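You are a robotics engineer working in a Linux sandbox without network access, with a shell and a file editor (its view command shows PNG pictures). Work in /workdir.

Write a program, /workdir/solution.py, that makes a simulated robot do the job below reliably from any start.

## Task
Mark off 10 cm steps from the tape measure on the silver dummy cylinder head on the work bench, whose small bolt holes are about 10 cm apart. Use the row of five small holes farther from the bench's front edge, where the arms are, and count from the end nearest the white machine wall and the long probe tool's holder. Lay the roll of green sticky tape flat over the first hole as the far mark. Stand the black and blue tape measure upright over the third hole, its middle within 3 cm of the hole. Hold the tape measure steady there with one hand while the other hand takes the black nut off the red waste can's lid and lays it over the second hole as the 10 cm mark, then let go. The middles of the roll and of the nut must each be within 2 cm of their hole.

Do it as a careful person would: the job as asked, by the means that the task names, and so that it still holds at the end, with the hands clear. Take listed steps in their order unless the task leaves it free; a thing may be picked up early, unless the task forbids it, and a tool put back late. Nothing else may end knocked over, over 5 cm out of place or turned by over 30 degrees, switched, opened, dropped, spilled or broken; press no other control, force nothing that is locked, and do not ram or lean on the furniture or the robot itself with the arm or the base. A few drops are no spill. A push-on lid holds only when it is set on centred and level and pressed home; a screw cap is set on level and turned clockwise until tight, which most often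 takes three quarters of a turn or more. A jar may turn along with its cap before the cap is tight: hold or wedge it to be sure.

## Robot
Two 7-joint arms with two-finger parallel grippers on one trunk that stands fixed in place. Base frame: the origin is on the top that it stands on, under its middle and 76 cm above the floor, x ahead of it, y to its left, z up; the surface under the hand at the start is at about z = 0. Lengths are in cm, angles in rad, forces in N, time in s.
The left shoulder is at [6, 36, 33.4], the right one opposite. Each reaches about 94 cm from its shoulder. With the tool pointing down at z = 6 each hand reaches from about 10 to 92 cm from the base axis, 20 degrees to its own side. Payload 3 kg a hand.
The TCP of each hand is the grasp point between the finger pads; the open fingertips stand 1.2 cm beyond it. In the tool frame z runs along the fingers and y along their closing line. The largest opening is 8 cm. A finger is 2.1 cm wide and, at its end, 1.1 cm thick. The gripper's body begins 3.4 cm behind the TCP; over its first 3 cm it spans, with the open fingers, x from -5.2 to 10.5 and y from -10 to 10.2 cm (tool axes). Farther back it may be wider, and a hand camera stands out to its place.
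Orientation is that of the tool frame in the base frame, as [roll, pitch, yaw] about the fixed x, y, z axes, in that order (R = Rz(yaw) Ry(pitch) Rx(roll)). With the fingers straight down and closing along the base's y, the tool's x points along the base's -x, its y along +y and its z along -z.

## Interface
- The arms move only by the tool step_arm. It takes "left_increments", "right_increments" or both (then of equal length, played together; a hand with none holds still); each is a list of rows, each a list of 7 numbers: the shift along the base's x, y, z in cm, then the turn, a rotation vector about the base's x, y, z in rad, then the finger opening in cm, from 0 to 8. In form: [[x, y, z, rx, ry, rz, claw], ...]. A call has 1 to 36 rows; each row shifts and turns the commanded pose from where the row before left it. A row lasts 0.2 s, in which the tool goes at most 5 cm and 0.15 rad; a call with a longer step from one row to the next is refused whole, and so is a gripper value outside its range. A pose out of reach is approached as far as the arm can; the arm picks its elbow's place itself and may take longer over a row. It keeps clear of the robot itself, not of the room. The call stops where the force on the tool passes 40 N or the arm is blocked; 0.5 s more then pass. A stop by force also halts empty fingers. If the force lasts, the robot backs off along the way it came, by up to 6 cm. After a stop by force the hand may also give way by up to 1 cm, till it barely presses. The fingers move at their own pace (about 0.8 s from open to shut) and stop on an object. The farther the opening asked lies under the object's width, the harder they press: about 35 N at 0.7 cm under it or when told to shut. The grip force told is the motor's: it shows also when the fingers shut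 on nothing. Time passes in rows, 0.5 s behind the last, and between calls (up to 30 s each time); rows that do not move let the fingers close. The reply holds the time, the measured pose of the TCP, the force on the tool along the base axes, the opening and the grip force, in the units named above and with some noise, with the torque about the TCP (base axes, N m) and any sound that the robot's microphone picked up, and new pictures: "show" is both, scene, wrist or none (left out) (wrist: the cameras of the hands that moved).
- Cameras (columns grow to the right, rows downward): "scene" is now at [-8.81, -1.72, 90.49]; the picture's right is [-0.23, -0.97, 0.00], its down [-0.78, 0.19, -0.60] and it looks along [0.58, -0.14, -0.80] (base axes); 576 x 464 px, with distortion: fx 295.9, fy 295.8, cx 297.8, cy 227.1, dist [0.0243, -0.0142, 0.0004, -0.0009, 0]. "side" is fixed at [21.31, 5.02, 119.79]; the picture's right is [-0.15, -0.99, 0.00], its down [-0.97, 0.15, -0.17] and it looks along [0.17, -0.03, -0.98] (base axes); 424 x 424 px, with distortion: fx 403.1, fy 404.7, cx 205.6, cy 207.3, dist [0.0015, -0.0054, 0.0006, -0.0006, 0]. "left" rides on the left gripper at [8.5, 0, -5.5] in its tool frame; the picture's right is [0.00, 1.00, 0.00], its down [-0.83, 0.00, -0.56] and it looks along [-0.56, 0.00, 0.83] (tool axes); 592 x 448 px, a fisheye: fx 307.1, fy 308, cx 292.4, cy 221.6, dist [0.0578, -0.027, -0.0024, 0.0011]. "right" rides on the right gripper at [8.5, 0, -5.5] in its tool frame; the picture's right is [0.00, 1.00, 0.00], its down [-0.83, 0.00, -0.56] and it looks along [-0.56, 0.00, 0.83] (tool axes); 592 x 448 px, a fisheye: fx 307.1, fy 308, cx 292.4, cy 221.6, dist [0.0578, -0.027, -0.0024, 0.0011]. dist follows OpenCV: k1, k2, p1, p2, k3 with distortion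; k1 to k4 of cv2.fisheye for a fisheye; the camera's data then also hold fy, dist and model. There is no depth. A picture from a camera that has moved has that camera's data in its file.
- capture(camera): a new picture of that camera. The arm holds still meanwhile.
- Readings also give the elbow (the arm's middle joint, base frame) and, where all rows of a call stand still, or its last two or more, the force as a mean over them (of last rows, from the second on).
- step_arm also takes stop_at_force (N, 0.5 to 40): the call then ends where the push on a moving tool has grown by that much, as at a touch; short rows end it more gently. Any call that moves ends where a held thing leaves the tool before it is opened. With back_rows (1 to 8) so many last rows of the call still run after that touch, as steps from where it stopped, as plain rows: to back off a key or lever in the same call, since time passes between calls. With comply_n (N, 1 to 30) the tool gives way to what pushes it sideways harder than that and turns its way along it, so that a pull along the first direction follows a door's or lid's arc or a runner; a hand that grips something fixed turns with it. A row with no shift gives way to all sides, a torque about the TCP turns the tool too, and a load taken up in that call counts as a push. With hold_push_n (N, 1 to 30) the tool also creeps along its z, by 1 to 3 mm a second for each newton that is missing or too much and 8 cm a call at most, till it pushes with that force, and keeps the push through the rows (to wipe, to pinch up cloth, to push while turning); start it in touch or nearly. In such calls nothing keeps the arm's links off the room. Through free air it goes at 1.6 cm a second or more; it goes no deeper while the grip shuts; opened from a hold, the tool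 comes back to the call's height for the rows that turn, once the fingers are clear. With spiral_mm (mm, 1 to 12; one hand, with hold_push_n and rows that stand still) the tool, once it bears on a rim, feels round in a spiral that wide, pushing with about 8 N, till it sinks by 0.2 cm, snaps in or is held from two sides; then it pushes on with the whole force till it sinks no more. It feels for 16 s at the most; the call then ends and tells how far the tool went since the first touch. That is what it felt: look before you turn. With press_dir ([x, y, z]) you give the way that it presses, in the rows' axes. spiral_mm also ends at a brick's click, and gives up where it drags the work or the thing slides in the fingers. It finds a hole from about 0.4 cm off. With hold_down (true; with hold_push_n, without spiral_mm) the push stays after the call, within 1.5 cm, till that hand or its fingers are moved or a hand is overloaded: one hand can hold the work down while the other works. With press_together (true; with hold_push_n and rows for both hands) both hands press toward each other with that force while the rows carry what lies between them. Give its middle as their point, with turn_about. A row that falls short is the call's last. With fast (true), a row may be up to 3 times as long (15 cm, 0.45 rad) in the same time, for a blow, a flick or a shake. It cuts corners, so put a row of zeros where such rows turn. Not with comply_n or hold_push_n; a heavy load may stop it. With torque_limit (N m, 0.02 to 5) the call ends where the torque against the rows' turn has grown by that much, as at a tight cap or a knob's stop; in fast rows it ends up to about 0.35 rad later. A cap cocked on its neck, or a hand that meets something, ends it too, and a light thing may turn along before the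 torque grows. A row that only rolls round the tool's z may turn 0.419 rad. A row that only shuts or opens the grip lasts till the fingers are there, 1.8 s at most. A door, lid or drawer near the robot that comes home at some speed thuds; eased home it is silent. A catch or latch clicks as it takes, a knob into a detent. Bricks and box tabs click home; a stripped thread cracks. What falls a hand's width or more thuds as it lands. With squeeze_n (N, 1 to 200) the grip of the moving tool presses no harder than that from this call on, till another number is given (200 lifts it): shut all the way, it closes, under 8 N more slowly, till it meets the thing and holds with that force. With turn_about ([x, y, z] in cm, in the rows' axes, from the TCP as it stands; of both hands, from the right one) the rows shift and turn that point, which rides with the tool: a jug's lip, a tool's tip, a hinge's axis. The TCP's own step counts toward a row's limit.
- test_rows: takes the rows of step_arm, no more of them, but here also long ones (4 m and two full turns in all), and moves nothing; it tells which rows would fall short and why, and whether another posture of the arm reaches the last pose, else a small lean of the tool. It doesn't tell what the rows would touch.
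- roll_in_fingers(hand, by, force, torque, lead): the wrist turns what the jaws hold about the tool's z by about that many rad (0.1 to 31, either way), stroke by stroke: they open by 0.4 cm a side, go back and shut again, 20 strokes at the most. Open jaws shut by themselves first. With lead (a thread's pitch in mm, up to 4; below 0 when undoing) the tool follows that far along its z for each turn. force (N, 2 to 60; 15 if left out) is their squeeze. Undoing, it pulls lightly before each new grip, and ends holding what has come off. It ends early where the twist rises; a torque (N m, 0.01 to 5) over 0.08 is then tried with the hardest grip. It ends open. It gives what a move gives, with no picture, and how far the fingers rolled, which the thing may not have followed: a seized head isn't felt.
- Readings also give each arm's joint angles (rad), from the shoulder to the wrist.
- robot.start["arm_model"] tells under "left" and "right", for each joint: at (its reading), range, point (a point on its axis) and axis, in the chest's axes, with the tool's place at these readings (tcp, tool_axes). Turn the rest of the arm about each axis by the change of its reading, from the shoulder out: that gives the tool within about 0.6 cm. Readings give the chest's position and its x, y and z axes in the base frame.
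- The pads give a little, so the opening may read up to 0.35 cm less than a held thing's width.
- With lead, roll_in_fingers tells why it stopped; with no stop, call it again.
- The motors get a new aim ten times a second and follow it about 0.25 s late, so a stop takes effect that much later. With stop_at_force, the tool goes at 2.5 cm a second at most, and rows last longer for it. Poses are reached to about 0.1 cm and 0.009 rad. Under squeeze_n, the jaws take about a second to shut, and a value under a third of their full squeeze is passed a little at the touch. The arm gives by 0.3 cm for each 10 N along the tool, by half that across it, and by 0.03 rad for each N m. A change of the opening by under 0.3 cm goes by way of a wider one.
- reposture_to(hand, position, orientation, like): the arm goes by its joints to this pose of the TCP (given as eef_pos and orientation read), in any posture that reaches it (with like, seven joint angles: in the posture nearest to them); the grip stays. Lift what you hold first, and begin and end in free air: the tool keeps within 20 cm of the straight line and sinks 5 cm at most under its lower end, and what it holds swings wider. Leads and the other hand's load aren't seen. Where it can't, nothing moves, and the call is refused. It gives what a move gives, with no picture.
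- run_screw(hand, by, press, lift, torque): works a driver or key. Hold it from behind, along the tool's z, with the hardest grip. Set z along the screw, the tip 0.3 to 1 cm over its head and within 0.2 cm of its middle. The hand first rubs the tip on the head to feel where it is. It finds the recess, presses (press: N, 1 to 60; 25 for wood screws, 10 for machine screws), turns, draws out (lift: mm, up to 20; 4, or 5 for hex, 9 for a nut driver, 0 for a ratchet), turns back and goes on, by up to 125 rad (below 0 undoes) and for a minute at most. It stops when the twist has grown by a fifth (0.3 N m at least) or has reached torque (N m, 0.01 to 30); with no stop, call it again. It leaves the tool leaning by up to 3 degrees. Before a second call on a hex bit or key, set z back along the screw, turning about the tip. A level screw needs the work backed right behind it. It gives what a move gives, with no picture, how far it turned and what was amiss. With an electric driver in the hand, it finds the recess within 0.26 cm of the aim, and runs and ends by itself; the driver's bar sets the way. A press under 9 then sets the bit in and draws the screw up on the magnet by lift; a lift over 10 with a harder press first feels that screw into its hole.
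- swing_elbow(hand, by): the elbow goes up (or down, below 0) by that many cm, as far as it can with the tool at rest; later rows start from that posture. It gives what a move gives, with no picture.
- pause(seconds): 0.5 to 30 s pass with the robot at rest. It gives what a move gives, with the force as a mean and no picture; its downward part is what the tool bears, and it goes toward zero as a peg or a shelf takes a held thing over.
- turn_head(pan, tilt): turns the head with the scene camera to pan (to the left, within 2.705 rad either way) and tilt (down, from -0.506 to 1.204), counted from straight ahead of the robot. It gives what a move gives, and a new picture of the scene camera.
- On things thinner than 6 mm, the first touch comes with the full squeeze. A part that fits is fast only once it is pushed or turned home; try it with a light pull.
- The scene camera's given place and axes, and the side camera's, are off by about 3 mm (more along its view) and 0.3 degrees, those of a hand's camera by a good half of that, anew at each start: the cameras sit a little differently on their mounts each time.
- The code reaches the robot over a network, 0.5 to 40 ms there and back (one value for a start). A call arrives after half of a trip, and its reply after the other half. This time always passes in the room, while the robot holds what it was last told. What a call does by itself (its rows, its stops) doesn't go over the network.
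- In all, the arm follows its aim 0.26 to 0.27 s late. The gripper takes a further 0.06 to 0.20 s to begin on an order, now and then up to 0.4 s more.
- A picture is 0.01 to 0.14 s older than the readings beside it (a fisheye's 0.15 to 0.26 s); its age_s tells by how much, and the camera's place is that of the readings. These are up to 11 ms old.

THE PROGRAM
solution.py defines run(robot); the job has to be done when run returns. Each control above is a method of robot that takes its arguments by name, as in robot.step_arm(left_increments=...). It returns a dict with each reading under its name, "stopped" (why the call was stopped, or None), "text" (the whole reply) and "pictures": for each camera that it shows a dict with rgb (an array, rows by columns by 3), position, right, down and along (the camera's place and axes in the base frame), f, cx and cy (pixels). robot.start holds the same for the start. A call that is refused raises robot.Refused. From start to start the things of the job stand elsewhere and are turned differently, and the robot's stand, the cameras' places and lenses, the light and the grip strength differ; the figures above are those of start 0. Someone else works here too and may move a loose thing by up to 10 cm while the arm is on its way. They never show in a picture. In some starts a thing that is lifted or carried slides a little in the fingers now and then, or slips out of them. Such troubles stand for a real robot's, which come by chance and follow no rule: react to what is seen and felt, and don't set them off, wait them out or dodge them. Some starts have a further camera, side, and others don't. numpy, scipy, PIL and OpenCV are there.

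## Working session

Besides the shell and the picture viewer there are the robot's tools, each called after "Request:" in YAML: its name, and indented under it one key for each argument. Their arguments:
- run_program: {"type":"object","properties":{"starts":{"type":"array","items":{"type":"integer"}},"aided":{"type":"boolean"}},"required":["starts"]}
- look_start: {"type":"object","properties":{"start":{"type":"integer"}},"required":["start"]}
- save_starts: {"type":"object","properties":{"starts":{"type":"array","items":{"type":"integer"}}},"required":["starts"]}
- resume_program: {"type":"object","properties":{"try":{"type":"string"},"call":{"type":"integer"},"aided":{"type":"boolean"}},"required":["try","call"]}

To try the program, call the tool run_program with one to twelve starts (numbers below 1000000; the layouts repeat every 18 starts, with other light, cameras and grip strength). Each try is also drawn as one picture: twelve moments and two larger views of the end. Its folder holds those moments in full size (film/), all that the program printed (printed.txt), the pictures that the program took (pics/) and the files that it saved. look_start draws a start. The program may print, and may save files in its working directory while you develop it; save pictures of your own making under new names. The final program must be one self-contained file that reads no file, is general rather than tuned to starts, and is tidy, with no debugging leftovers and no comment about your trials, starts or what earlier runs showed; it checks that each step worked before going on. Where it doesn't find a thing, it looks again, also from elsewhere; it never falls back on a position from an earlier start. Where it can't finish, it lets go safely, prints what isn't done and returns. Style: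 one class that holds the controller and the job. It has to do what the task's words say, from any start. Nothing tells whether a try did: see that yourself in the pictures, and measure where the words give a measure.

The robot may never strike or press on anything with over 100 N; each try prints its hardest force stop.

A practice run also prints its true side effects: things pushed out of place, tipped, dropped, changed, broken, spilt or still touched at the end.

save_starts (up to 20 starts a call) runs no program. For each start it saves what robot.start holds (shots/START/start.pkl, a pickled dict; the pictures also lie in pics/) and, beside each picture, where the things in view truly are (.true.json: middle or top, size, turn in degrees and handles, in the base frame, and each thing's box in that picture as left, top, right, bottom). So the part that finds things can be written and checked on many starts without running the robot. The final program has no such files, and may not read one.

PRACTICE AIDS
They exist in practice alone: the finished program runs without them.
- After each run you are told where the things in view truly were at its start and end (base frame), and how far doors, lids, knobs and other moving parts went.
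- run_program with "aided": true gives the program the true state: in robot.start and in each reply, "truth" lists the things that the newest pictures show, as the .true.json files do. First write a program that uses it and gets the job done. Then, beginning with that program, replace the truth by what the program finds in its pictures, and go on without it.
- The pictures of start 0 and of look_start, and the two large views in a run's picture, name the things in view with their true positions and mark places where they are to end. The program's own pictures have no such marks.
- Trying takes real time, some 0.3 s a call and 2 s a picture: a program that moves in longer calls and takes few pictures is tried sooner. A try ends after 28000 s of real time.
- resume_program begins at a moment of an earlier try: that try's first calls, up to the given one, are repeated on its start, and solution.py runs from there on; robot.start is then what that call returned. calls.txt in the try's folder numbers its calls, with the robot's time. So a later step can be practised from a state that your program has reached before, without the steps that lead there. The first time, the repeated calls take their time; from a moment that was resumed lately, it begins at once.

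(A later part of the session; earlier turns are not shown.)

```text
truly, at the start (base frame, cm): insulating tape middle [45.6, 11.2, 1.0], turned 170.0 degrees; dummy head on the bench middle [33.0, -31.7, 8.3], turned -90.0 degrees; tape measure middle [60.8, -44.4, 3.3], turned -90.0 degrees; black nut middle [48.1, 28.4, 26.4], turned -65.0 degrees; waste can lid middle [47.0, 29.7, 27.5], turned to -0.0 degrees (shut 0.0, open 98.0); probe tool zero button middle [21.8, 5.3, 25.6], slid to -0.0 (shut 0.0, open 0.4); probe tool slide switch middle [21.8, 9.7, 25.6], slid to 0.0 (shut 0.0, open 1.2); head bolt middle [35.0, -61.8, 7.7], turned -21.0 degrees; head bolt middle [40.0, -61.8, 7.7], turned 2.0 degrees; head bolt middle [30.0, -61.8, 7.7], turned -44.0 degrees; head bolt middle [25.0, -61.8, 7.7], turned -67.0 degrees; multi-probe tool middle [23.1, 18.5, 21.4], turned -90.0 degrees; head bolt middle [20.0, -61.8, 7.7], turned -90.0 degrees; setting bar middle [50.0, -31.0, 0.8], turned -89.0 degrees; red-marked reject bolt middle [25.0, -66.2, 7.7], turned 48.0 degrees; red waste can middle [47.0, 30.2, 13.7], turned -90.0 degrees
truly, at the end (base frame, cm): insulating tape middle [37.7, -11.7, 12.4], turned 169.0 degrees; dummy head on the bench middle [33.0, -31.7, 8.3], turned -90.0 degrees; tape measure middle [38.2, -30.8, 14.7], turned -88.0 degrees; black nut middle [37.7, -21.3, 11.8], turned -30.0 degrees; waste can lid middle [47.0, 29.7, 27.5], turned to -0.0 degrees (shut 0.0, open 98.0); probe tool slide switch middle [21.8, 9.7, 25.6], slid to 0.0 (shut 0.0, open 1.2); probe tool zero button middle [21.8, 5.3, 25.6], slid to -0.0 (shut 0.0, open 0.4); multi-probe tool middle [23.1, 18.5, 21.4], turned -90.0 degrees; red waste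 can middle [47.0, 30.2, 13.7], turned -90.0 degrees; third probe middle [22.0, 18.5, 8.5], slid to -0.0 (shut 0.0, open 1.4); fourth probe middle [22.0, 8.9, 8.5], slid to -0.0 (shut 0.0, open 1.4); second probe middle [22.0, 28.1, 8.5], slid to -0.0 (shut 0.0, open 1.4); sponge middle [35.0, 11.0, 1.6]; setting bar middle [50.0, -31.0, 0.8], turned -89.0 degrees; fifth probe middle [22.0, -0.7, 8.5], slid to -0.0 (shut 0.0, open 1.4); head bolt middle [40.0, -61.8, 7.7], turned 2.0 degrees
truly, parts that move: waste can lid turns from 0 (shut) to 98 (open) degrees: -0 at the start, -0 to -0 on the way, -0 at the end; probe tool zero button slides from 0 (shut) to 4 (open) mm: -0 at the start, -0 to -0 on the way, -0 at the end; probe tool slide switch slides from 0 (shut) to 12 (open) mm: 0 at the start, 0 to 0 on the way, 0 at the end; right seat foot slides from 0 (shut) to 3 (open) mm: -0 at the start, -0 to -0 on the way, -0 at the end; left seat foot slides from 0 (shut) to 3 (open) mm: -0 at the start, -0 to -0 on the way, -0 at the end; third probe slides from 0 (shut) to 14 (open) mm: -0 at the start, -0 to -0 on the way, -0 at the end; fourth probe slides from 0 (shut) to 14 (open) mm: -0 at the start, -0 to -0 on the way, -0 at the end; second probe slides from 0 (shut) to 14 (open) mm: -0 at the start, -0 to -0 on the way, -0 at the end
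Trying again: the tape measure slipped out of the right hand.
Trying again: the tape measure slipped out of the right hand.
Trying again: the fingers missed the nut.
Trying again: the nut slipped out of the left hand.
Trying again: the fingers missed the nut.
Trying again: the fingers missed the nut.
Trying again: the fingers missed the nut.
Trying again: the fingers missed the nut.
Trying again: the fingers missed the nut.
Trying again: the fingers missed the nut.
Trying again: the fingers missed the nut.
Done: the roll, the nut and the tape measure mark the first three holes.
END t 1531.4 cpu 789 hole1 [37.7, -11.7, 11.4]

start 36: the program ran to its end; ended at 365 s after 96 calls; force stops 0; side effects: none; picture: runs/015_start36/film.png
truly, at the start (base frame, cm): insulating tape middle [46.1, 14.3, 1.0], turned -45.0 degrees; dummy head on the bench middle [33.0, -31.7, 8.3], turned -90.0 degrees; tape measure middle [55.8, -15.9, 3.3], turned -90.0 degrees; black nut middle [46.1, 31.4, 26.4], turned -65.0 degrees; waste can lid middle [45.0, 32.7, 27.5], turned to -0.0 degrees (shut 0.0, open 98.0); probe tool slide switch middle [21.8, 9.7, 25.6], slid to 0.0 (shut 0.0, open 1.2); probe tool zero button middle [21.8, 5.3, 25.6], slid to -0.0 (shut 0.0, open 0.4); multi-probe tool middle [23.1, 18.5, 21.4], turned -90.0 degrees; red waste can middle [45.0, 33.2, 13.7], turned -90.0 degrees; right seat foot middle [22.0, 4.1, 13.0], slid to -0.0 (shut 0.0, open 0.3); steel oil pot middle [38.0, 4.0, 3.0], turned -90.0 degrees; fourth probe middle [22.0, 8.9, 8.5], slid to -0.0 (shut 0.0, open 1.4); third probe middle [22.0, 18.5, 8.5], slid to -0.0 (shut 0.0, open 1.4); sponge middle [33.0, 14.0, 1.6]; left seat foot middle [22.0, 32.9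, 13.0], slid to -0.0 (shut 0.0, open 0.3); fifth probe middle [22.0, -0.7, 8.5], slid to -0.0 (shut 0.0, open 1.4)
truly, at the end (base frame, cm): insulating tape middle [37.7, -11.1, 12.4], turned -131.0 degrees; dummy head on the bench middle [33.0, -31.7, 8.3], turned -90.0 degrees; tape measure middle [37.4, -30.7, 14.7], turned -89.0 degrees; black nut middle [37.6, -21.2, 11.8], turned -89.0 degrees; waste can lid middle [45.0, 32.7, 27.5], turned to -0.0 degrees (shut 0.0, open 98.0); probe tool slide switch middle [21.8, 9.7, 25.6], slid to 0.0 (shut 0.0, open 1.2); probe tool zero button middle [21.8, 5.3, 25.6], slid to -0.0 (shut 0.0, open 0.4); multi-probe tool middle [23.1, 18.5, 21.4], turned -90.0 degrees; red waste can middle [45.0, 33.2, 13.7], turned -90.0 degrees; third probe middle [22.0, 18.5, 8.5], slid to -0.0 (shut 0.0, open 1.4); fourth probe middle [22.0, 8.9, 8.5], slid to -0.0 (shut 0.0, open 1.4); second probe middle [22.0, 28.1, 8.5], slid to -0.0 (shut 0.0, open 1.4); sponge middle [33.0, 14.0, 1.6]; setting bar middle [48.0, -28.0, 0.8], turned -89.0 degrees; steel oil pot middle [38.0, 4.0, 3.0], turned -90.0 degrees; fifth probe middle [22.0, -0.7, 8.5], slid to -0.0 (shut 0.0, open 1.4)
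truly, parts that move: waste can lid turns from 0 (shut) to 98 (open) degrees: -0 at the start, -0 to -0 on the way, -0 at the end; probe tool slide switch slides from 0 (shut) to 12 (open) mm: 0 at the start, 0 to 0 on the way, 0 at the end; probe tool zero button slides from 0 (shut) to 4 (open) mm: -0 at the start, -0 to -0 on the way, -0 at the end; right seat foot slides from 0 (shut) to 3 (open) mm: -0 at the start, -0 to -0 on the way, -0 at the end; fourth probe slides from 0 (shut) to 14 (open) mm: -0 at the start, -0 to -0 on the way, -0 at the end; third probe slides from 0 (shut) to 14 (open) mm: -0 at the start, -0 to -0 on the way, -0 at the end; left seat foot slides from 0 (shut) to 3 (open) mm: -0 at the start, -0 to -0 on the way, -0 at the end; fifth probe slides from 0 (shut) to 14 (open) mm: -0 at the start, -0 to -0 on the way, -0 at the end
Done: the roll, the nut and the tape measure mark the first three holes.
END t 364.9 cpu 181 hole1 [37.5, -11.3, 11.4]

start 37: the program ran to its end; ended at 377 s after 95 calls; force stops 0; side effects: none; picture: runs/015_start37/film.png
truly, at the start (base frame, cm): insulating tape middle [59.4, -1.2, 1.0], turned 159.0 degrees; dummy head on the bench middle [33.0, -31.7, 8.3], turned -90.0 degrees; tape measure middle [58.9, -19.3, 3.3], turned -90.0 degrees; black nut middle [48.1, 28.5, 26.4], turned -65.0 degrees; waste can lid middle [47.0, 29.8, 27.5], turned to -0.0 degrees (shut 0.0, open 98.0); probe tool zero button middle [21.8, 5.3, 25.6], slid to -0.0 (shut 0.0, open 0.4); probe tool slide switch middle [21.8, 9.7, 25.6], slid to 0.0 (shut 0.0, open 1.2); multi-probe tool middle [23.1, 18.5, 21.4], turned -90.0 degrees; red waste can middle [47.0, 30.3, 13.7], turned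 -90.0 degrees; right seat foot middle [22.0, 4.1, 13.0], slid to -0.0 (shut 0.0, open 0.3); steel oil pot middle [40.0, 1.1, 3.0], turned -90.0 degrees; fourth probe middle [22.0, 8.9, 8.5], slid to -0.0 (shut 0.0, open 1.4); sponge middle [35.0, 11.1, 1.6]; fifth probe middle [22.0, -0.7, 8.5], slid to -0.0 (shut 0.0, open 1.4); third probe middle [22.0, 18.5, 8.5], slid to -0.0 (shut 0.0, open 1.4)
truly, at the end (base frame, cm): insulating tape middle [37.8, -11.2, 12.4], turned 160.0 degrees; dummy head on the bench middle [33.0, -31.7, 8.3], turned -90.0 degrees; tape measure middle [37.6, -30.9, 14.7], turned -90.0 degrees; black nut middle [37.9, -20.8, 11.8], turned -91.0 degrees; waste can lid middle [47.0, 29.8, 27.5], turned to -0.0 degrees (shut 0.0, open 98.0); probe tool slide switch middle [21.8, 9.7, 25.6], slid to 0.0 (shut 0.0, open 1.2); probe tool zero button middle [21.8, 5.3, 25.6], slid to -0.0 (shut 0.0, open 0.4); multi-probe tool middle [23.1, 18.5, 21.4], turned -90.0 degrees; red waste can middle [47.0, 30.3, 13.7], turned -90.0 degrees; third probe middle [22.0, 18.5, 8.5], slid to -0.0 (shut 0.0, open 1.4); fourth probe middle [22.0, 8.9, 8.5], slid to -0.0 (shut 0.0, open 1.4); second probe middle [22.0, 28.1, 8.5], slid to -0.0 (shut 0.0, open 1.4); sponge middle [35.0, 11.1, 1.6]; setting bar middle [50.0, -30.9, 0.8], turned -89.0 degrees; fifth probe middle [22.0, -0.7, 8.5], slid to -0.0 (shut 0.0, open 1.4); head bolt middle [40.0, -61.8, 7.7], turned 2.0 degrees
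truly, parts that move: waste can lid turns from 0 (shut) to 98 (open) degrees: -0 at the start, -0 to -0 on the way, -0 at the end; probe tool zero button slides from 0 (shut) to 4 (open) mm: -0 at the start, -0 to -0 on the way, -0 at the end; probe tool slide switch slides from 0 (shut) to 12 (open) mm: 0 at the start, 0 to 0 on the way, 0 at the end; right seat foot slides from 0 (shut) to 3 (open) mm: -0 at the start, -0 to -0 on the way, -0 at the end; fourth probe slides from 0 (shut) to 14 (open) mm: -0 at the start, -0 to -0 on the way, -0 at the end; fifth probe slides from 0 (shut) to 14 (open) mm: -0 at the start, -0 to -0 on the way, -0 at the end; third probe slides from 0 (shut) to 14 (open) mm: -0 at the start, -0 to -0 on the way, -0 at the end; left seat foot slides from 0 (shut) to 3 (open) mm: -0 at the start, -0 to -0 on the way, -0 at the end
Done: the roll, the nut and the tape measure mark the first three holes.
END t 376.8 cpu 191 hole1 [37.9, -11.3, 11.4]

start 38: the program ran to its end; ended at 381 s after 96 calls; force stops 0; side effects: none; picture: runs/015_start38/film.png
truly, at the start (base frame, cm): insulating tape middle [58.5, 20.6, 1.0], turned -125.0 degrees; dummy head on the bench middle [33.0, -21.7, 8.3], turned -90.0 degrees; tape measure middle [59.7, -29.4, 3.3], turned -90.0 degrees; black nut middle [46.2, 41.4, 26.4], turned -65.0 degrees; probe tool zero button middle [21.8, 15.3, 25.6], slid to -0.0 (shut 0.0, open 0.4); probe tool slide switch middle [21.8, 19.7, 25.6], slid to 0.0 (shut 0.0, open 1.2); waste can lid middle [45.1, 42.7, 27.5], turned to -0.0 degrees (shut 0.0, open 98.0); multi-probe tool middle [23.1, 28.5, 21.4], turned -90.0 degrees; right seat foot middle [22.0, 14.1, 13.0], slid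 to -0.0 (shut 0.0, open 0.3); red waste can middle [45.1, 43.2, 13.7], turned -90.0 degrees; steel oil pot middle [38.1, 14.0, 3.0], turned -90.0 degrees; fourth probe middle [22.0, 18.9, 8.5], slid to -0.0 (shut 0.0, open 1.4); fifth probe middle [22.0, 9.3, 8.5], slid to -0.0 (shut 0.0, open 1.4); third probe middle [22.0, 28.5, 8.5], slid to -0.0 (shut 0.0, open 1.4); sponge middle [33.1, 24.0, 1.6]; setting bar middle [48.1, -18.0, 0.8], turned -89.0 degrees
truly, at the end (base frame, cm): insulating tape middle [37.8, -1.5, 12.4], turned -132.0 degrees; dummy head on the bench middle [33.0, -21.7, 8.3], turned -90.0 degrees; tape measure middle [37.5, -20.7, 14.7], turned -90.0 degrees; black nut middle [37.5, -11.2, 11.8], turned -90.0 degrees; probe tool zero button middle [21.8, 15.3, 25.6], slid to -0.0 (shut 0.0, open 0.4); probe tool slide switch middle [21.8, 19.7, 25.6], slid to 0.0 (shut 0.0, open 1.2); waste can lid middle [45.1, 42.7, 27.5], turned to -0.0 degrees (shut 0.0, open 98.0); multi-probe tool middle [23.1, 28.5, 21.4], turned -90.0 degrees; head bolt middle [40.0, -51.8, 7.7], turned 2.0 degrees; head bolt middle [35.0, -51.8, 7.7], turned -21.0 degrees; head bolt middle [30.0, -51.8, 7.7], turned -44.0 degrees; fourth probe middle [22.0, 18.9, 8.5], slid to -0.0 (shut 0.0, open 1.4); fifth probe middle [22.0, 9.3, 8.5], slid to -0.0 (shut 0.0, open 1.4); steel oil pot middle [38.1, 14.0, 3.0], turned -90.0 degrees; head bolt middle [25.0, -51.8, 7.7], turned -67.0 degrees; third probe middle [22.0, 28.5, 8.5], slid to -0.0 (shut 0.0, open 1.4)
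truly, parts that move: probe tool zero button slides from 0 (shut) to 4 (open) mm: -0 at the start, -0 to -0 on the way, -0 at the end; probe tool slide switch slides from 0 (shut) to 12 (open) mm: 0 at the start, 0 to 0 on the way, 0 at the end; waste can lid turns from 0 (shut) to 98 (open) degrees: -0 at the start, -0 to -0 on the way, -0 at the end; right seat foot slides from 0 (shut) to 3 (open) mm: -0 at the start, -0 to -0 on the way, -0 at the end; fourth probe slides from 0 (shut) to 14 (open) mm: -0 at the start, -0 to -0 on the way, -0 at the end; fifth probe slides from 0 (shut) to 14 (open) mm: -0 at the start, -0 to -0 on the way, -0 at the end; third probe slides from 0 (shut) to 14 (open) mm: -0 at the start, -0 to -0 on the way, -0 at the end; second probe slides from 0 (shut) to 14 (open) mm: -0 at the start, -0 to -0 on the way, -0 at the end
Done: the roll, the nut and the tape measure mark the first three holes.
END t 380.8 cpu 195 hole1 [37.6, -1.6, 11.4]

start 39: the program ran to its end; ended at 394 s after 97 calls; force stops 0; side effects: none; picture: runs/015_start39/film.png
truly, at the start (base frame, cm): insulating tape middle [55.2, 19.6, 1.0], turned 176.0 degrees; dummy head on the bench middle [33.0, -26.7, 8.3], turned -90.0 degrees; tape measure middle [55.2, -19.2, 3.3], turned -90.0 degrees; black nut middle [48.1, 35.0, 26.4], turned -65.0 degrees; waste can lid middle [47.0, 36.3, 27.5], turned to -0.0 degrees (shut 0.0, open 98.0); probe tool slide switch middle [21.8, 14.7, 25.6], slid to 0.0 (shut 0.0, open 1.2); probe tool zero button middle [21.8, 10.3, 25.6], slid to -0.0 (shut 0.0, open 0.4); red waste can middle [47.0, 36.8, 13.7], turned -90.0 degrees; multi-probe tool middle [23.1, 23.5, 21.4], turned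 -90.0 degrees; head bolt middle [40.0, -56.8, 7.7], turned 2.0 degrees; setting bar middle [50.0, -24.4, 0.8], turned -89.0 degrees; steel oil pot middle [40.0, 7.6, 3.0], turned -90.0 degrees
truly, at the end (base frame, cm): insulating tape middle [37.7, -6.5, 12.4], turned -171.0 degrees; dummy head on the bench middle [33.0, -26.7, 8.3], turned -90.0 degrees; tape measure middle [37.8, -25.8, 14.7], turned -90.0 degrees; black nut middle [37.9, -15.9, 11.8], turned -90.0 degrees; probe tool slide switch middle [21.8, 14.7, 25.6], slid to 0.0 (shut 0.0, open 1.2); waste can lid middle [47.0, 36.3, 27.5], turned to -0.0 degrees (shut 0.0, open 98.0); probe tool zero button middle [21.8, 10.3, 25.6], slid to -0.0 (shut 0.0, open 0.4); multi-probe tool middle [23.1, 23.5, 21.4], turned -90.0 degrees; red waste can middle [47.0, 36.8, 13.7], turned -90.0 degrees; fourth probe middle [22.0, 13.9, 8.5], slid to -0.0 (shut 0.0, open 1.4); third probe middle [22.0, 23.5, 8.5], slid to -0.0 (shut 0.0, open 1.4); head bolt middle [40.0, -56.8, 7.7], turned 2.0 degrees; head bolt middle [35.0, -56.8, 7.7], turned -21.0 degrees; fifth probe middle [22.0, 4.3, 8.5], slid to -0.0 (shut 0.0, open 1.4); steel oil pot middle [40.0, 7.6, 3.0], turned -90.0 degrees; head bolt middle [30.0, -56.8, 7.7], turned -44.0 degrees
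truly, parts that move: waste can lid turns from 0 (shut) to 98 (open) degrees: -0 at the start, -0 to -0 on the way, -0 at the end; probe tool slide switch slides from 0 (shut) to 12 (open) mm: 0 at the start, 0 to 0 on the way, 0 at the end; probe tool zero button slides from 0 (shut) to 4 (open) mm: -0 at the start, -0 to -0 on the way, -0 at the end; fourth probe slides from 0 (shut) to 14 (open) mm: -0 at the start, -0 to -0 on the way, -0 at the end; third probe slides from 0 (shut) to 14 (open) mm: -0 at the start, -0 to -0 on the way, -0 at the end; fifth probe slides from 0 (shut) to 14 (open) mm: -0 at the start, -0 to -0 on the way, -0 at the end; second probe slides from 0 (shut) to 14 (open) mm: -0 at the start, -0 to -0 on the way, -0 at the end; left seat foot slides from 0 (shut) to 3 (open) mm: -0 at the start, -0 to -0 on the way, -0 at the end
Done: the roll, the nut and the tape measure mark the first three holes.
END t 393.5 cpu 203 hole1 [37.9, -6.5, 11.4]
```

```bash
cd /workdir && cp -r src src_v5; grep -A200 "steady True" runs/015_start33/log.txt | grep -E "choose|find|TROUBLE|STEP|changed by|left the| w1\.| w0" | sed -e 's/ M\[.*//' -e 's/\[\[.*//' | cut -c1-150 | head -60
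```

```text
STEP call 63 t 271.7 missing ['nut'] steady True cpu 160
 choose left nut [47.88, 27.43, 27.56, -71.83, 4.0, 0.0] 
 find#12 nut 0.87/0.37 [47.89, 27.44, 26.38] yaw 52 tilt 0 | err [-0.21, -0.06, -0.02] yaw -65.0 tilt 0
 find#13 nut 0.93/0.30 [47.88, 27.55, 26.38] yaw 56 tilt 0 | err [-0.22, 0.05, -0.02] yaw -65.0 tilt 0
  t298.7 left [47.9, 27.95, 27.74, -71.69, 4.01, 0.32] w2.98 F[-0.1, -0.7, 1.5]
  t302.1 left [47.87, 27.93, 27.53, -71.57, 4.01, 0.32] w2.07 F[-0.2, 0.7, 0.7]
  t304.8 left [47.87, 27.93, 27.56, -71.69, 4.01, 0.32] w1.59 F[-0.3, -0.9, 1.3]
  t306.4 left [47.12, 28.15, 27.57, -71.69, 4.01, 0.32] w1.59 F[-0.7, 1.0, 0.4]
  t309.6 left [47.14, 28.15, 27.27, -71.69, 4.01, 0.32] w2.09 F[0.3, 0.0, 1.1]
  t312.3 left [47.16, 28.26, 27.26, -71.69, 4.01, 0.32] w1.55 F[-0.3, -0.3, -0.6]
 choose left nut [37.68, -20.82, 12.65, -89.81, 4.03, -0.0] 
  t345.3 left [48.7, -6.37, 20.25, -69.68, 4.01, 0.32] w0.02 F[0.6, -0.4, 0.1]
TROUBLE the nut slipped out of the left hand
  t348.5 left [48.66, -6.02, 26.28, -69.68, 4.01, 0.32] w0.02 F[0.1, 0.1, -0.7]
STEP call 85 t 348.5 missing ['nut'] steady True cpu 195
 choose left nut [48.49, -5.17, 12.02, -80.0, 6.0, 0.0] 
  t353.2 left [48.59, -5.25, 11.92, -79.91, 5.9, -0.03] w0.02 F[-0.7, -0.4, 0.4]
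 find#14 nut 0.85/0.35 [48.1, -3.94, 0.38] yaw 47 tilt 0 | err [-0.2, -0.04, -0.02] yaw -71.0 tilt 0
STEP call 89 t 355.2 missing ['nut'] steady True cpu 198
 choose left nut [48.2, -3.93, 1.34, 9.76, -12.0, 0.0] 
 find#15 nut 0.86/0.34 [48.38, -4.05, 0.38] yaw 44 tilt 0 | err [0.08, -0.15, -0.02] yaw -71.0 tilt 0
 find#16 nut 0.88/0.22 [48.27, -4.07, 0.38] yaw 46 tilt 0 | err [-0.03, -0.17, -0.02] yaw -71.0 tilt 0
  t449.1 left [48.45, -4.03, 1.4, 9.7, -11.92, 0.09] w3.02 F[0.4, 0.6, -0.1]
  t451.7 left [48.46, -4.03, 1.4, 9.7, -11.92, 0.09] w2.12 F[-0.3, 0.4, 0.2]
  t454.4 left [48.37, -4.0, 1.4, 9.7, -11.92, 0.09] w1.78 F[0.5, 0.5, 0.0]
TROUBLE the fingers missed the nut
STEP call 111 t 461.9 missing ['nut'] steady True cpu 256
 choose left nut [48.37, -4.05, 1.34, -170.56, 12.0, 0.0] 
 find#17 nut 0.92/0.25 [48.24, -3.76, 0.38] yaw 50 tilt 0 | err [-0.06, 0.24, -0.02] yaw -70.0 tilt 0
 find#18 nut 0.90/0.30 [48.37, -3.79, 0.38] yaw 44 tilt 0 | err [0.07, 0.21, -0.02] yaw -70.0 tilt 0
  t552.5 left [48.44, -3.76, 1.39, -170.61, 11.86, -0.03] w2.99 F[-1.0, 0.0, 0.4]
  t555.1 left [48.44, -3.77, 1.39, -170.61, 11.86, -0.03] w2.07 F[-0.3, -1.2, 0.9]
  t557.8 left [48.43, -3.72, 1.41, -170.61, 11.86, -0.03] w1.74 F[-0.2, 0.0, -0.1]
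TROUBLE the fingers missed the nut
  t564.9 left [50.87, -3.37, 13.84, -170.62, 12.2, -0.09] w2.98 F[-3.8, 0.1, -0.4]
STEP call 133 t 564.9 missing ['nut'] steady True cpu 312
STEP call 138 t 603.3 missing ['nut'] steady False cpu 334
 choose right nut [48.48, -3.78, 1.34, 186.91, 12.0, 0.0] 
 find#19 nut 0.91/0.39 [47.99, -3.59, 0.38] yaw 56 tilt 0 | err [-0.31, 0.21, -0.02] yaw -69.0 tilt 0
 find#20 nut 0.85/0.23 [48.29, -3.61, 0.78] yaw 54 tilt 0 | err [-0.01, 0.19, 0.38] yaw -69.0 tilt 0
  t682.2 right [48.34, -3.57, 1.38, 186.87, 11.86, -0.03] w2.96 F[-0.5, -0.6, 0.9]
  t684.8 right [48.33, -3.56, 1.38, 186.87, 11.86, -0.03] w2.1 F[0.3, -0.8, 0.8]
  t687.5 right [48.36, -3.58, 1.5, 186.87, 11.86, -0.03] w1.58 F[0.1, -0.9, -0.2]
 choose right nut [40.73, -21.21, 12.5, 230.19, 11.86, 0.0] 
  t716.2 right [40.91, -21.26, 15.09, 229.92, 11.92, 0.09] w1.58 F[-0.2, 0.3, 1.0]
  t718.1 right [40.78, -21.25, 13.58, 229.92, 11.97, 0.09] w1.58 F[-0.5, 0.5, 0.6]
  t720.4 right [40.82, -21.24, 12.89, 229.92, 11.92, 0.09] w1.58 F[1.4, -0.5, 0.4]
  t721.5 right [40.82, -21.24, 12.88, 229.92, 11.92, 0.09] w1.58 F[-0.3, -0.8, 0.1]
 find#21 nut 0.90/0.34 [40.69, -21.1, 12.16] yaw 110 tilt 0 | err [-0.11, 0.2, 0.36] yaw -11.0 tilt 0
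STEP call 168 t 726.0 missing ['nut'] steady False cpu 397
 choose right tape measure [37.79, -31.32, 16.58, 89.36, 18.0, 0.0] 
 find#22 tape measure 0.87/0.25 [37.91, -30.32, 14.96] yaw -92 tilt 2 | err [0.21, 0.28, 0.26] yaw -91.0 tilt 1
 find#23 tape measure 0.86/0.28 [37.89, -30.72, 15.12] yaw -92 tilt 1 | err [0.19, -0.12, 0.42] yaw -91.0 tilt 1
STEP call 183 t 779.6 missing ['nut'] steady True cpu 412
 choose left nut [40.65, -21.01, 13.12, -69.65, 12.0, -0.0] 
 find#24 nut 0.93/0.45 [40.57, -21.34, 11.78] yaw 48 tilt 0 | err [-0.23, -0.04, -0.02] yaw -11.0 tilt 0
 find#25 nut 0.89/0.48 [40.57, -21.24, 11.78] yaw 50 tilt 0 | err [-0.23, 0.06, -0.02] yaw -11.0 tilt 0
  t804.7 left [40.6, -21.14, 12.79, -69.9, 11.69, -0.09] w2.98 F[-0.6, -0.3, 0.1]
  t807.3 left [40.61, -21.14, 12.79, -69.9, 11.69, -0.09] w2.06 F[-0.8, -0.2, -0.1]
  t810.0 left [40.62, -21.14, 12.89, -69.9, 11.69, -0.09] w1.58 F[0.1, -1.0, -0.6]
```

```bash
cd /workdir && grep -E "choose|find|TROUBLE|left the| w1\.[0-9]* | w0" runs/015_start35/log.txt | sed -n '/slipped/,$p' | sed -e 's/ F\[.*//' -e 's/\[\[.*//' | cut -c1-135 | awk '!s[substr($0,1,9)]++ || 1' | head -110
```

```text
TROUBLE the tape measure slipped out of the right hand
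  t249.1 right [40.7, -31.88, 24.98, -89.19, -0.0, 0.61] w0.02
 choose right tape measure [40.41, -29.58, 36.78, -80.0, 6.0, 0.0] 
  t254.0 right [40.33, -29.53, 36.72, -80.1, 5.67, -0.2] w0.02
 find#10 tape measure 0.56/0.32 [45.93, -34.01, 3.37] yaw -85 tilt 0 | err [-0.07, -0.21, 0.07] yaw -87.0 tilt 1
 choose right tape measure [46.41, -33.97, 3.94, 4.67, -40.0, 0.0] 
 find#11 tape measure 0.88/0.39 [45.93, -33.95, 3.37] yaw -88 tilt 0 | err [-0.07, -0.15, 0.07] yaw -87.0 tilt 1
 find#12 tape measure 0.91/0.36 [45.95, -33.93, 3.51] yaw -87 tilt 2 | err [-0.05, -0.13, 0.21] yaw -87.0 tilt 1
 choose right tape measure [38.12, -30.83, 15.39, -0.07, -39.78, -0.0] 
  t325.0 right [49.88, -33.83, 8.76, 0.19, -39.88, -0.11] w0.0
TROUBLE the tape measure slipped out of the right hand
  t328.0 right [53.71, -33.83, 13.34, 0.19, -39.88, -0.11] w0.0
 choose right tape measure [47.56, -33.83, 26.98, 0.0, 6.0, 0.0] 
  t333.8 right [47.59, -33.91, 27.05, 0.1, 6.02, 0.09] w0.0
 find#13 tape measure NOT 0.47/0.32 [45.62, -34.45, 3.37] yaw -86 tilt 0 | err [0.02, -0.25, 0.07] yaw -85.0 tilt 1
 choose right tape measure [43.48, -36.12, 25.38, 80.0, 6.0, 0.0] 
 find#14 tape measure 0.81/0.38 [45.9, -34.27, 3.1] yaw -87 tilt 2 | err [0.3, -0.07, -0.2] yaw -85.0 tilt 1
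 choose right tape measure [46.46, -34.23, 3.78, 182.61, 25.0, 0.97] 
 find#15 tape measure 0.82/0.22 [45.64, -34.17, 3.59] yaw -85 tilt 7 | err [0.04, 0.03, 0.29] yaw -85.0 tilt 1
 find#16 tape measure 0.78/0.46 [45.54, -34.18, 3.54] yaw -85 tilt 7 | err [-0.06, 0.02, 0.24] yaw -85.0 tilt 1
 choose right tape measure [38.25, -30.83, 15.53, 179.93, 18.29, 0.0] 
 find#17 tape measure 0.90/0.25 [38.0, -30.78, 14.77] yaw -88 tilt 0 | err [0.0, 0.02, 0.07] yaw -88.0 tilt 1
 choose right tape measure [38.02, -31.58, 16.27, 91.69, 18.0, 0.0] 
 find#18 tape measure 0.90/0.08 [38.18, -30.46, 14.61] yaw -89 tilt 2 | err [0.18, 0.34, -0.09] yaw -88.0 tilt 1
 find#19 tape measure 0.91/0.30 [38.13, -30.65, 14.77] yaw -87 tilt 0 | err [0.13, 0.15, 0.07] yaw -88.0 tilt 1
 choose left nut [47.56, 28.43, 27.74, -12.25, 4.0, 0.0] 
 find#20 nut 0.76/0.27 [47.91, 28.33, 26.38] yaw 55 tilt 0 | err [-0.19, -0.07, -0.02] yaw -65.0 tilt 0
 find#21 nut 0.77/0.19 [48.02, 28.33, 26.38] yaw -7 tilt 0 | err [-0.08, -0.07, -0.02] yaw -65.0 tilt 0
  t516.0 left [47.71, 28.1, 28.03, -11.88, 4.13, 0.15] w0.0
TROUBLE the fingers missed the nut
 choose left nut [47.87, 28.68, 27.72, -66.72, 4.0, 0.0] 
 find#22 nut 0.85/0.35 [48.12, 28.22, 26.38] yaw -4 tilt 0 | err [-0.08, 0.02, -0.02] yaw -64.0 tilt 0
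 find#23 nut 1.00/0.34 [48.14, 28.14, 26.38] yaw -4 tilt 0 | err [-0.06, -0.06, -0.02] yaw -64.0 tilt 0
  t553.1 left [48.0, 28.59, 27.7, -66.78, 3.9, 0.09] w1.54
  t555.2 left [46.82, 29.5, 27.74, -66.78, 3.9, 0.09] w1.53
  t561.8 left [46.9, 29.44, 27.28, -66.78, 3.9, 0.09] w1.57
 choose left nut [37.7, -20.89, 12.64, -90.07, 3.9, -0.0] 
  t595.3 left [49.06, -8.55, 22.44, -82.62, 3.72, -0.32] w0.01
TROUBLE the nut slipped out of the left hand
 choose left nut [48.85, -7.35, 12.02, -80.0, 6.0, 0.0] 
  t599.0 left [48.8, -7.44, 12.15, -80.0, 6.02, 0.2] w0.01
 find#24 nut 0.76/0.27 [48.19, -3.2, 0.89] yaw -18 tilt 0 | err [-0.11, 0.3, 0.49] yaw -78.0 tilt 0
 choose left nut [48.11, -3.22, 1.86, 18.96, -12.0, 0.0] 
 find#25 nut 0.89/0.27 [48.05, -3.63, 0.89] yaw -18 tilt 0 | err [-0.25, -0.13, 0.49] yaw -78.0 tilt 0
 find#26 nut 0.94/0.21 [47.96, -3.66, 0.89] yaw -18 tilt 0 | err [-0.34, -0.16, 0.49] yaw -78.0 tilt 0
  t686.6 left [47.94, -3.64, 2.18, 18.82, -11.97, 0.03] w0.0
TROUBLE the fingers missed the nut
 choose left nut [48.05, -3.62, 1.86, -153.55, 12.0, 0.0] 
 find#27 nut 0.93/0.24 [49.1, -4.77, 0.38] yaw 36 tilt 0 | err [0.1, 0.13, -0.02] yaw -86.0 tilt 0
 choose left nut [49.39, -4.77, 1.34, -0.64, -12.0, 0.0] 
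 find#28 nut 0.84/0.24 [48.86, -4.93, 0.38] yaw 34 tilt 0 | err [-0.14, -0.03, -0.02] yaw -86.0 tilt 0
 find#29 nut 0.85/0.20 [48.65, -4.95, 0.83] yaw 35 tilt 0 | err [-0.35, -0.05, 0.43] yaw -86.0 tilt 0
  t801.4 left [49.01, -4.89, 1.47, -0.68, -11.92, 0.09] w1.77
TROUBLE the fingers missed the nut
 choose left nut [48.57, -4.96, 1.79, -167.52, 12.0, 0.0] 
 find#30 nut 0.94/0.39 [49.49, -4.75, 0.83] yaw 101 tilt 0 | err [0.49, 0.15, 0.43] yaw -85.0 tilt 0
 choose left nut [49.59, -4.71, 1.79, -155.37, 12.0, 0.0] 
 find#31 nut 0.95/0.23 [49.08, -4.82, 0.38] yaw 33 tilt 0 | err [0.08, 0.08, -0.02] yaw -85.0 tilt 0
 find#32 nut 0.95/0.27 [48.99, -4.84, 0.38] yaw 33 tilt 0 | err [-0.01, 0.06, -0.02] yaw -85.0 tilt 0
TROUBLE the fingers missed the nut
 choose right nut [49.09, -4.81, 1.34, 197.04, 12.0, 0.0] 
 find#33 nut 0.90/0.35 [48.95, -4.86, 0.38] yaw 32 tilt 0 | err [-0.05, 0.04, -0.02] yaw -85.0 tilt 0
 find#34 nut 0.90/0.35 [48.9, -4.92, 0.38] yaw 32 tilt 0 | err [-0.1, -0.02, -0.02] yaw -85.0 tilt 0
  t1060.3 right [49.07, -4.91, 1.5, 197.49, 11.46, -0.2] w1.72
TROUBLE the fingers missed the nut
 choose left nut [49.19, -4.94, 1.34, -184.55, 12.0, 0.0] 
 find#35 nut 0.92/0.27 [49.11, -4.89, 0.38] yaw 39 tilt 0 | err [0.11, 0.01, -0.02] yaw -86.0 tilt 0
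 find#36 nut 0.94/0.27 [49.0, -4.88, 0.38] yaw 38 tilt 0 | err [-0.0, 0.02, -0.02] yaw -86.0 tilt 0
  t1159.9 left [49.38, -4.91, 1.49, -185.14, 11.8, -0.2] w1.74
TROUBLE the fingers missed the nut
 choose right nut [49.29, -4.87, 1.34, 0.94, -12.0, 0.0] 
 find#37 nut 0.77/0.25 [49.03, -5.09, 0.38] yaw 35 tilt 0 | err [0.03, -0.19, -0.02] yaw -86.0 tilt 0
 find#38 nut 0.82/0.17 [49.03, -5.04, 0.38] yaw 35 tilt 0 | err [0.03, -0.14, -0.02] yaw -86.0 tilt 0
  t1243.7 right [49.5, -5.1, 1.38, 0.87, -11.8, 0.09] w1.77
TROUBLE the fingers missed the nut
 choose right nut [48.95, -5.05, 1.34, 192.16, 12.0, 0.0] 
 find#39 nut 0.88/0.36 [48.96, -5.11, 0.38] yaw 28 tilt 0 | err [-0.04, -0.01, -0.02] yaw -86.0 tilt 0
 find#40 nut 0.90/0.28 [48.88, -5.13, 0.38] yaw -30 tilt 0 | err [-0.12, -0.03, -0.02] yaw -86.0 tilt 0
  t1314.9 right [48.86, -5.21, 1.5, 192.37, 12.2, -0.03] w1.75
TROUBLE the fingers missed the nut
 choose right nut [49.37, -5.26, 1.41, 165.74, 20.0, 0.0] 
 find#41 nut 0.94/0.33 [49.02, -5.12, 0.38] yaw 35 tilt 0 | err [0.02, 0.08, -0.02] yaw -86.0 tilt 0
 find#42 nut 0.94/0.33 [48.95, -5.14, 0.38] yaw 38 tilt 0 | err [-0.05, 0.06, -0.02] yaw -86.0 tilt 0
  t1371.4 right [49.55, -5.33, 1.57, 165.71, 20.0, 0.09] w1.53
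 choose right nut [41.18, -20.88, 12.97, 219.93, 19.99, 0.0] 
  t1390.9 right [41.18, -21.08, 15.44, 220.09, 20.0, -0.35] w1.53
  t1392.8 right [41.16, -20.9, 13.99, 220.17, 19.88, -0.3] w1.53
  t1395.9 right [41.17, -20.94, 12.94, 220.09, 19.88, -0.36] w1.53
  t1396.9 right [41.16, -20.94, 12.93, 220.15, 20.0, -0.35] w1.53
 find#43 nut 0.91/0.40 [40.54, -21.31, 11.74] yaw 101 tilt 0 | err [-0.06, -0.01, -0.06] yaw -20.0 tilt 0
 choose right tape measure [38.17, -31.45, 16.27, 92.6, 18.0, 0.0] 
 find#44 tape measure 0.87/0.25 [38.34, -30.79, 14.77] yaw -89 tilt 0 | err [0.14, 0.01, 0.07] yaw -88.0 tilt 1
 find#45 tape measure 0.91/0.27 [38.32, -30.78, 14.77] yaw -88 tilt 0 | err [0.12, 0.02, 0.07] yaw -88.0 tilt 1
 choose left nut [40.52, -21.21, 12.75, -79.07, 12.0, -0.18] 
 find#46 nut 0.95/0.35 [40.51, -21.17, 11.78] yaw 42 tilt 0 | err [-0.09, 0.13, -0.02] yaw -20.0 tilt 0
 find#47 nut 0.91/0.45 [40.53, -21.26, 11.78] yaw 42 tilt 0 | err [-0.07, 0.04, -0.02] yaw -20.0 tilt 0
  t1483.1 left [40.42, -21.22, 12.79, -79.11, 12.32, -0.03] w1.53
 choose left nut [37.7, -21.22, 12.79, -90.07, 12.32, -0.0] 
  t1487.9 left [37.61, -21.22, 15.28, -90.2, 12.32, 0.09] w1.52
  t1489.9 left [37.7, -21.2, 13.79, -90.2, 12.32, 0.09] w1.53
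  t1492.8 left [37.68, -21.14, 12.94, -90.2, 12.32, 0.09] w1.53
  t1494.0 left [37.68, -21.16, 12.94, -90.08, 12.32, 0.09] w1.53
 find#48 nut 0.80/0.35 [37.63, -21.0, 11.93] yaw 30 tilt 0 | err [-0.07, 0.3, 0.13] yaw -30.0 tilt 0
 find#49 roll 1.01/0.35 [37.68, -11.83, 12.3] yaw -21 tilt 0 | err [-0.02, -0.13, -0.1] yaw 169.0 tilt 0
 find#49 tape measure 0.80/0.31 [38.28, -31.11, 14.77] yaw -86 tilt 0 | err [0.08, -0.31, 0.07] yaw -88.0 tilt 1
 find#49 nut 0.91/0.61 [37.73, -21.5, 11.78] yaw 25 tilt 0 | err [0.03, -0.2, -0.02] yaw -30.0 tilt 0
```

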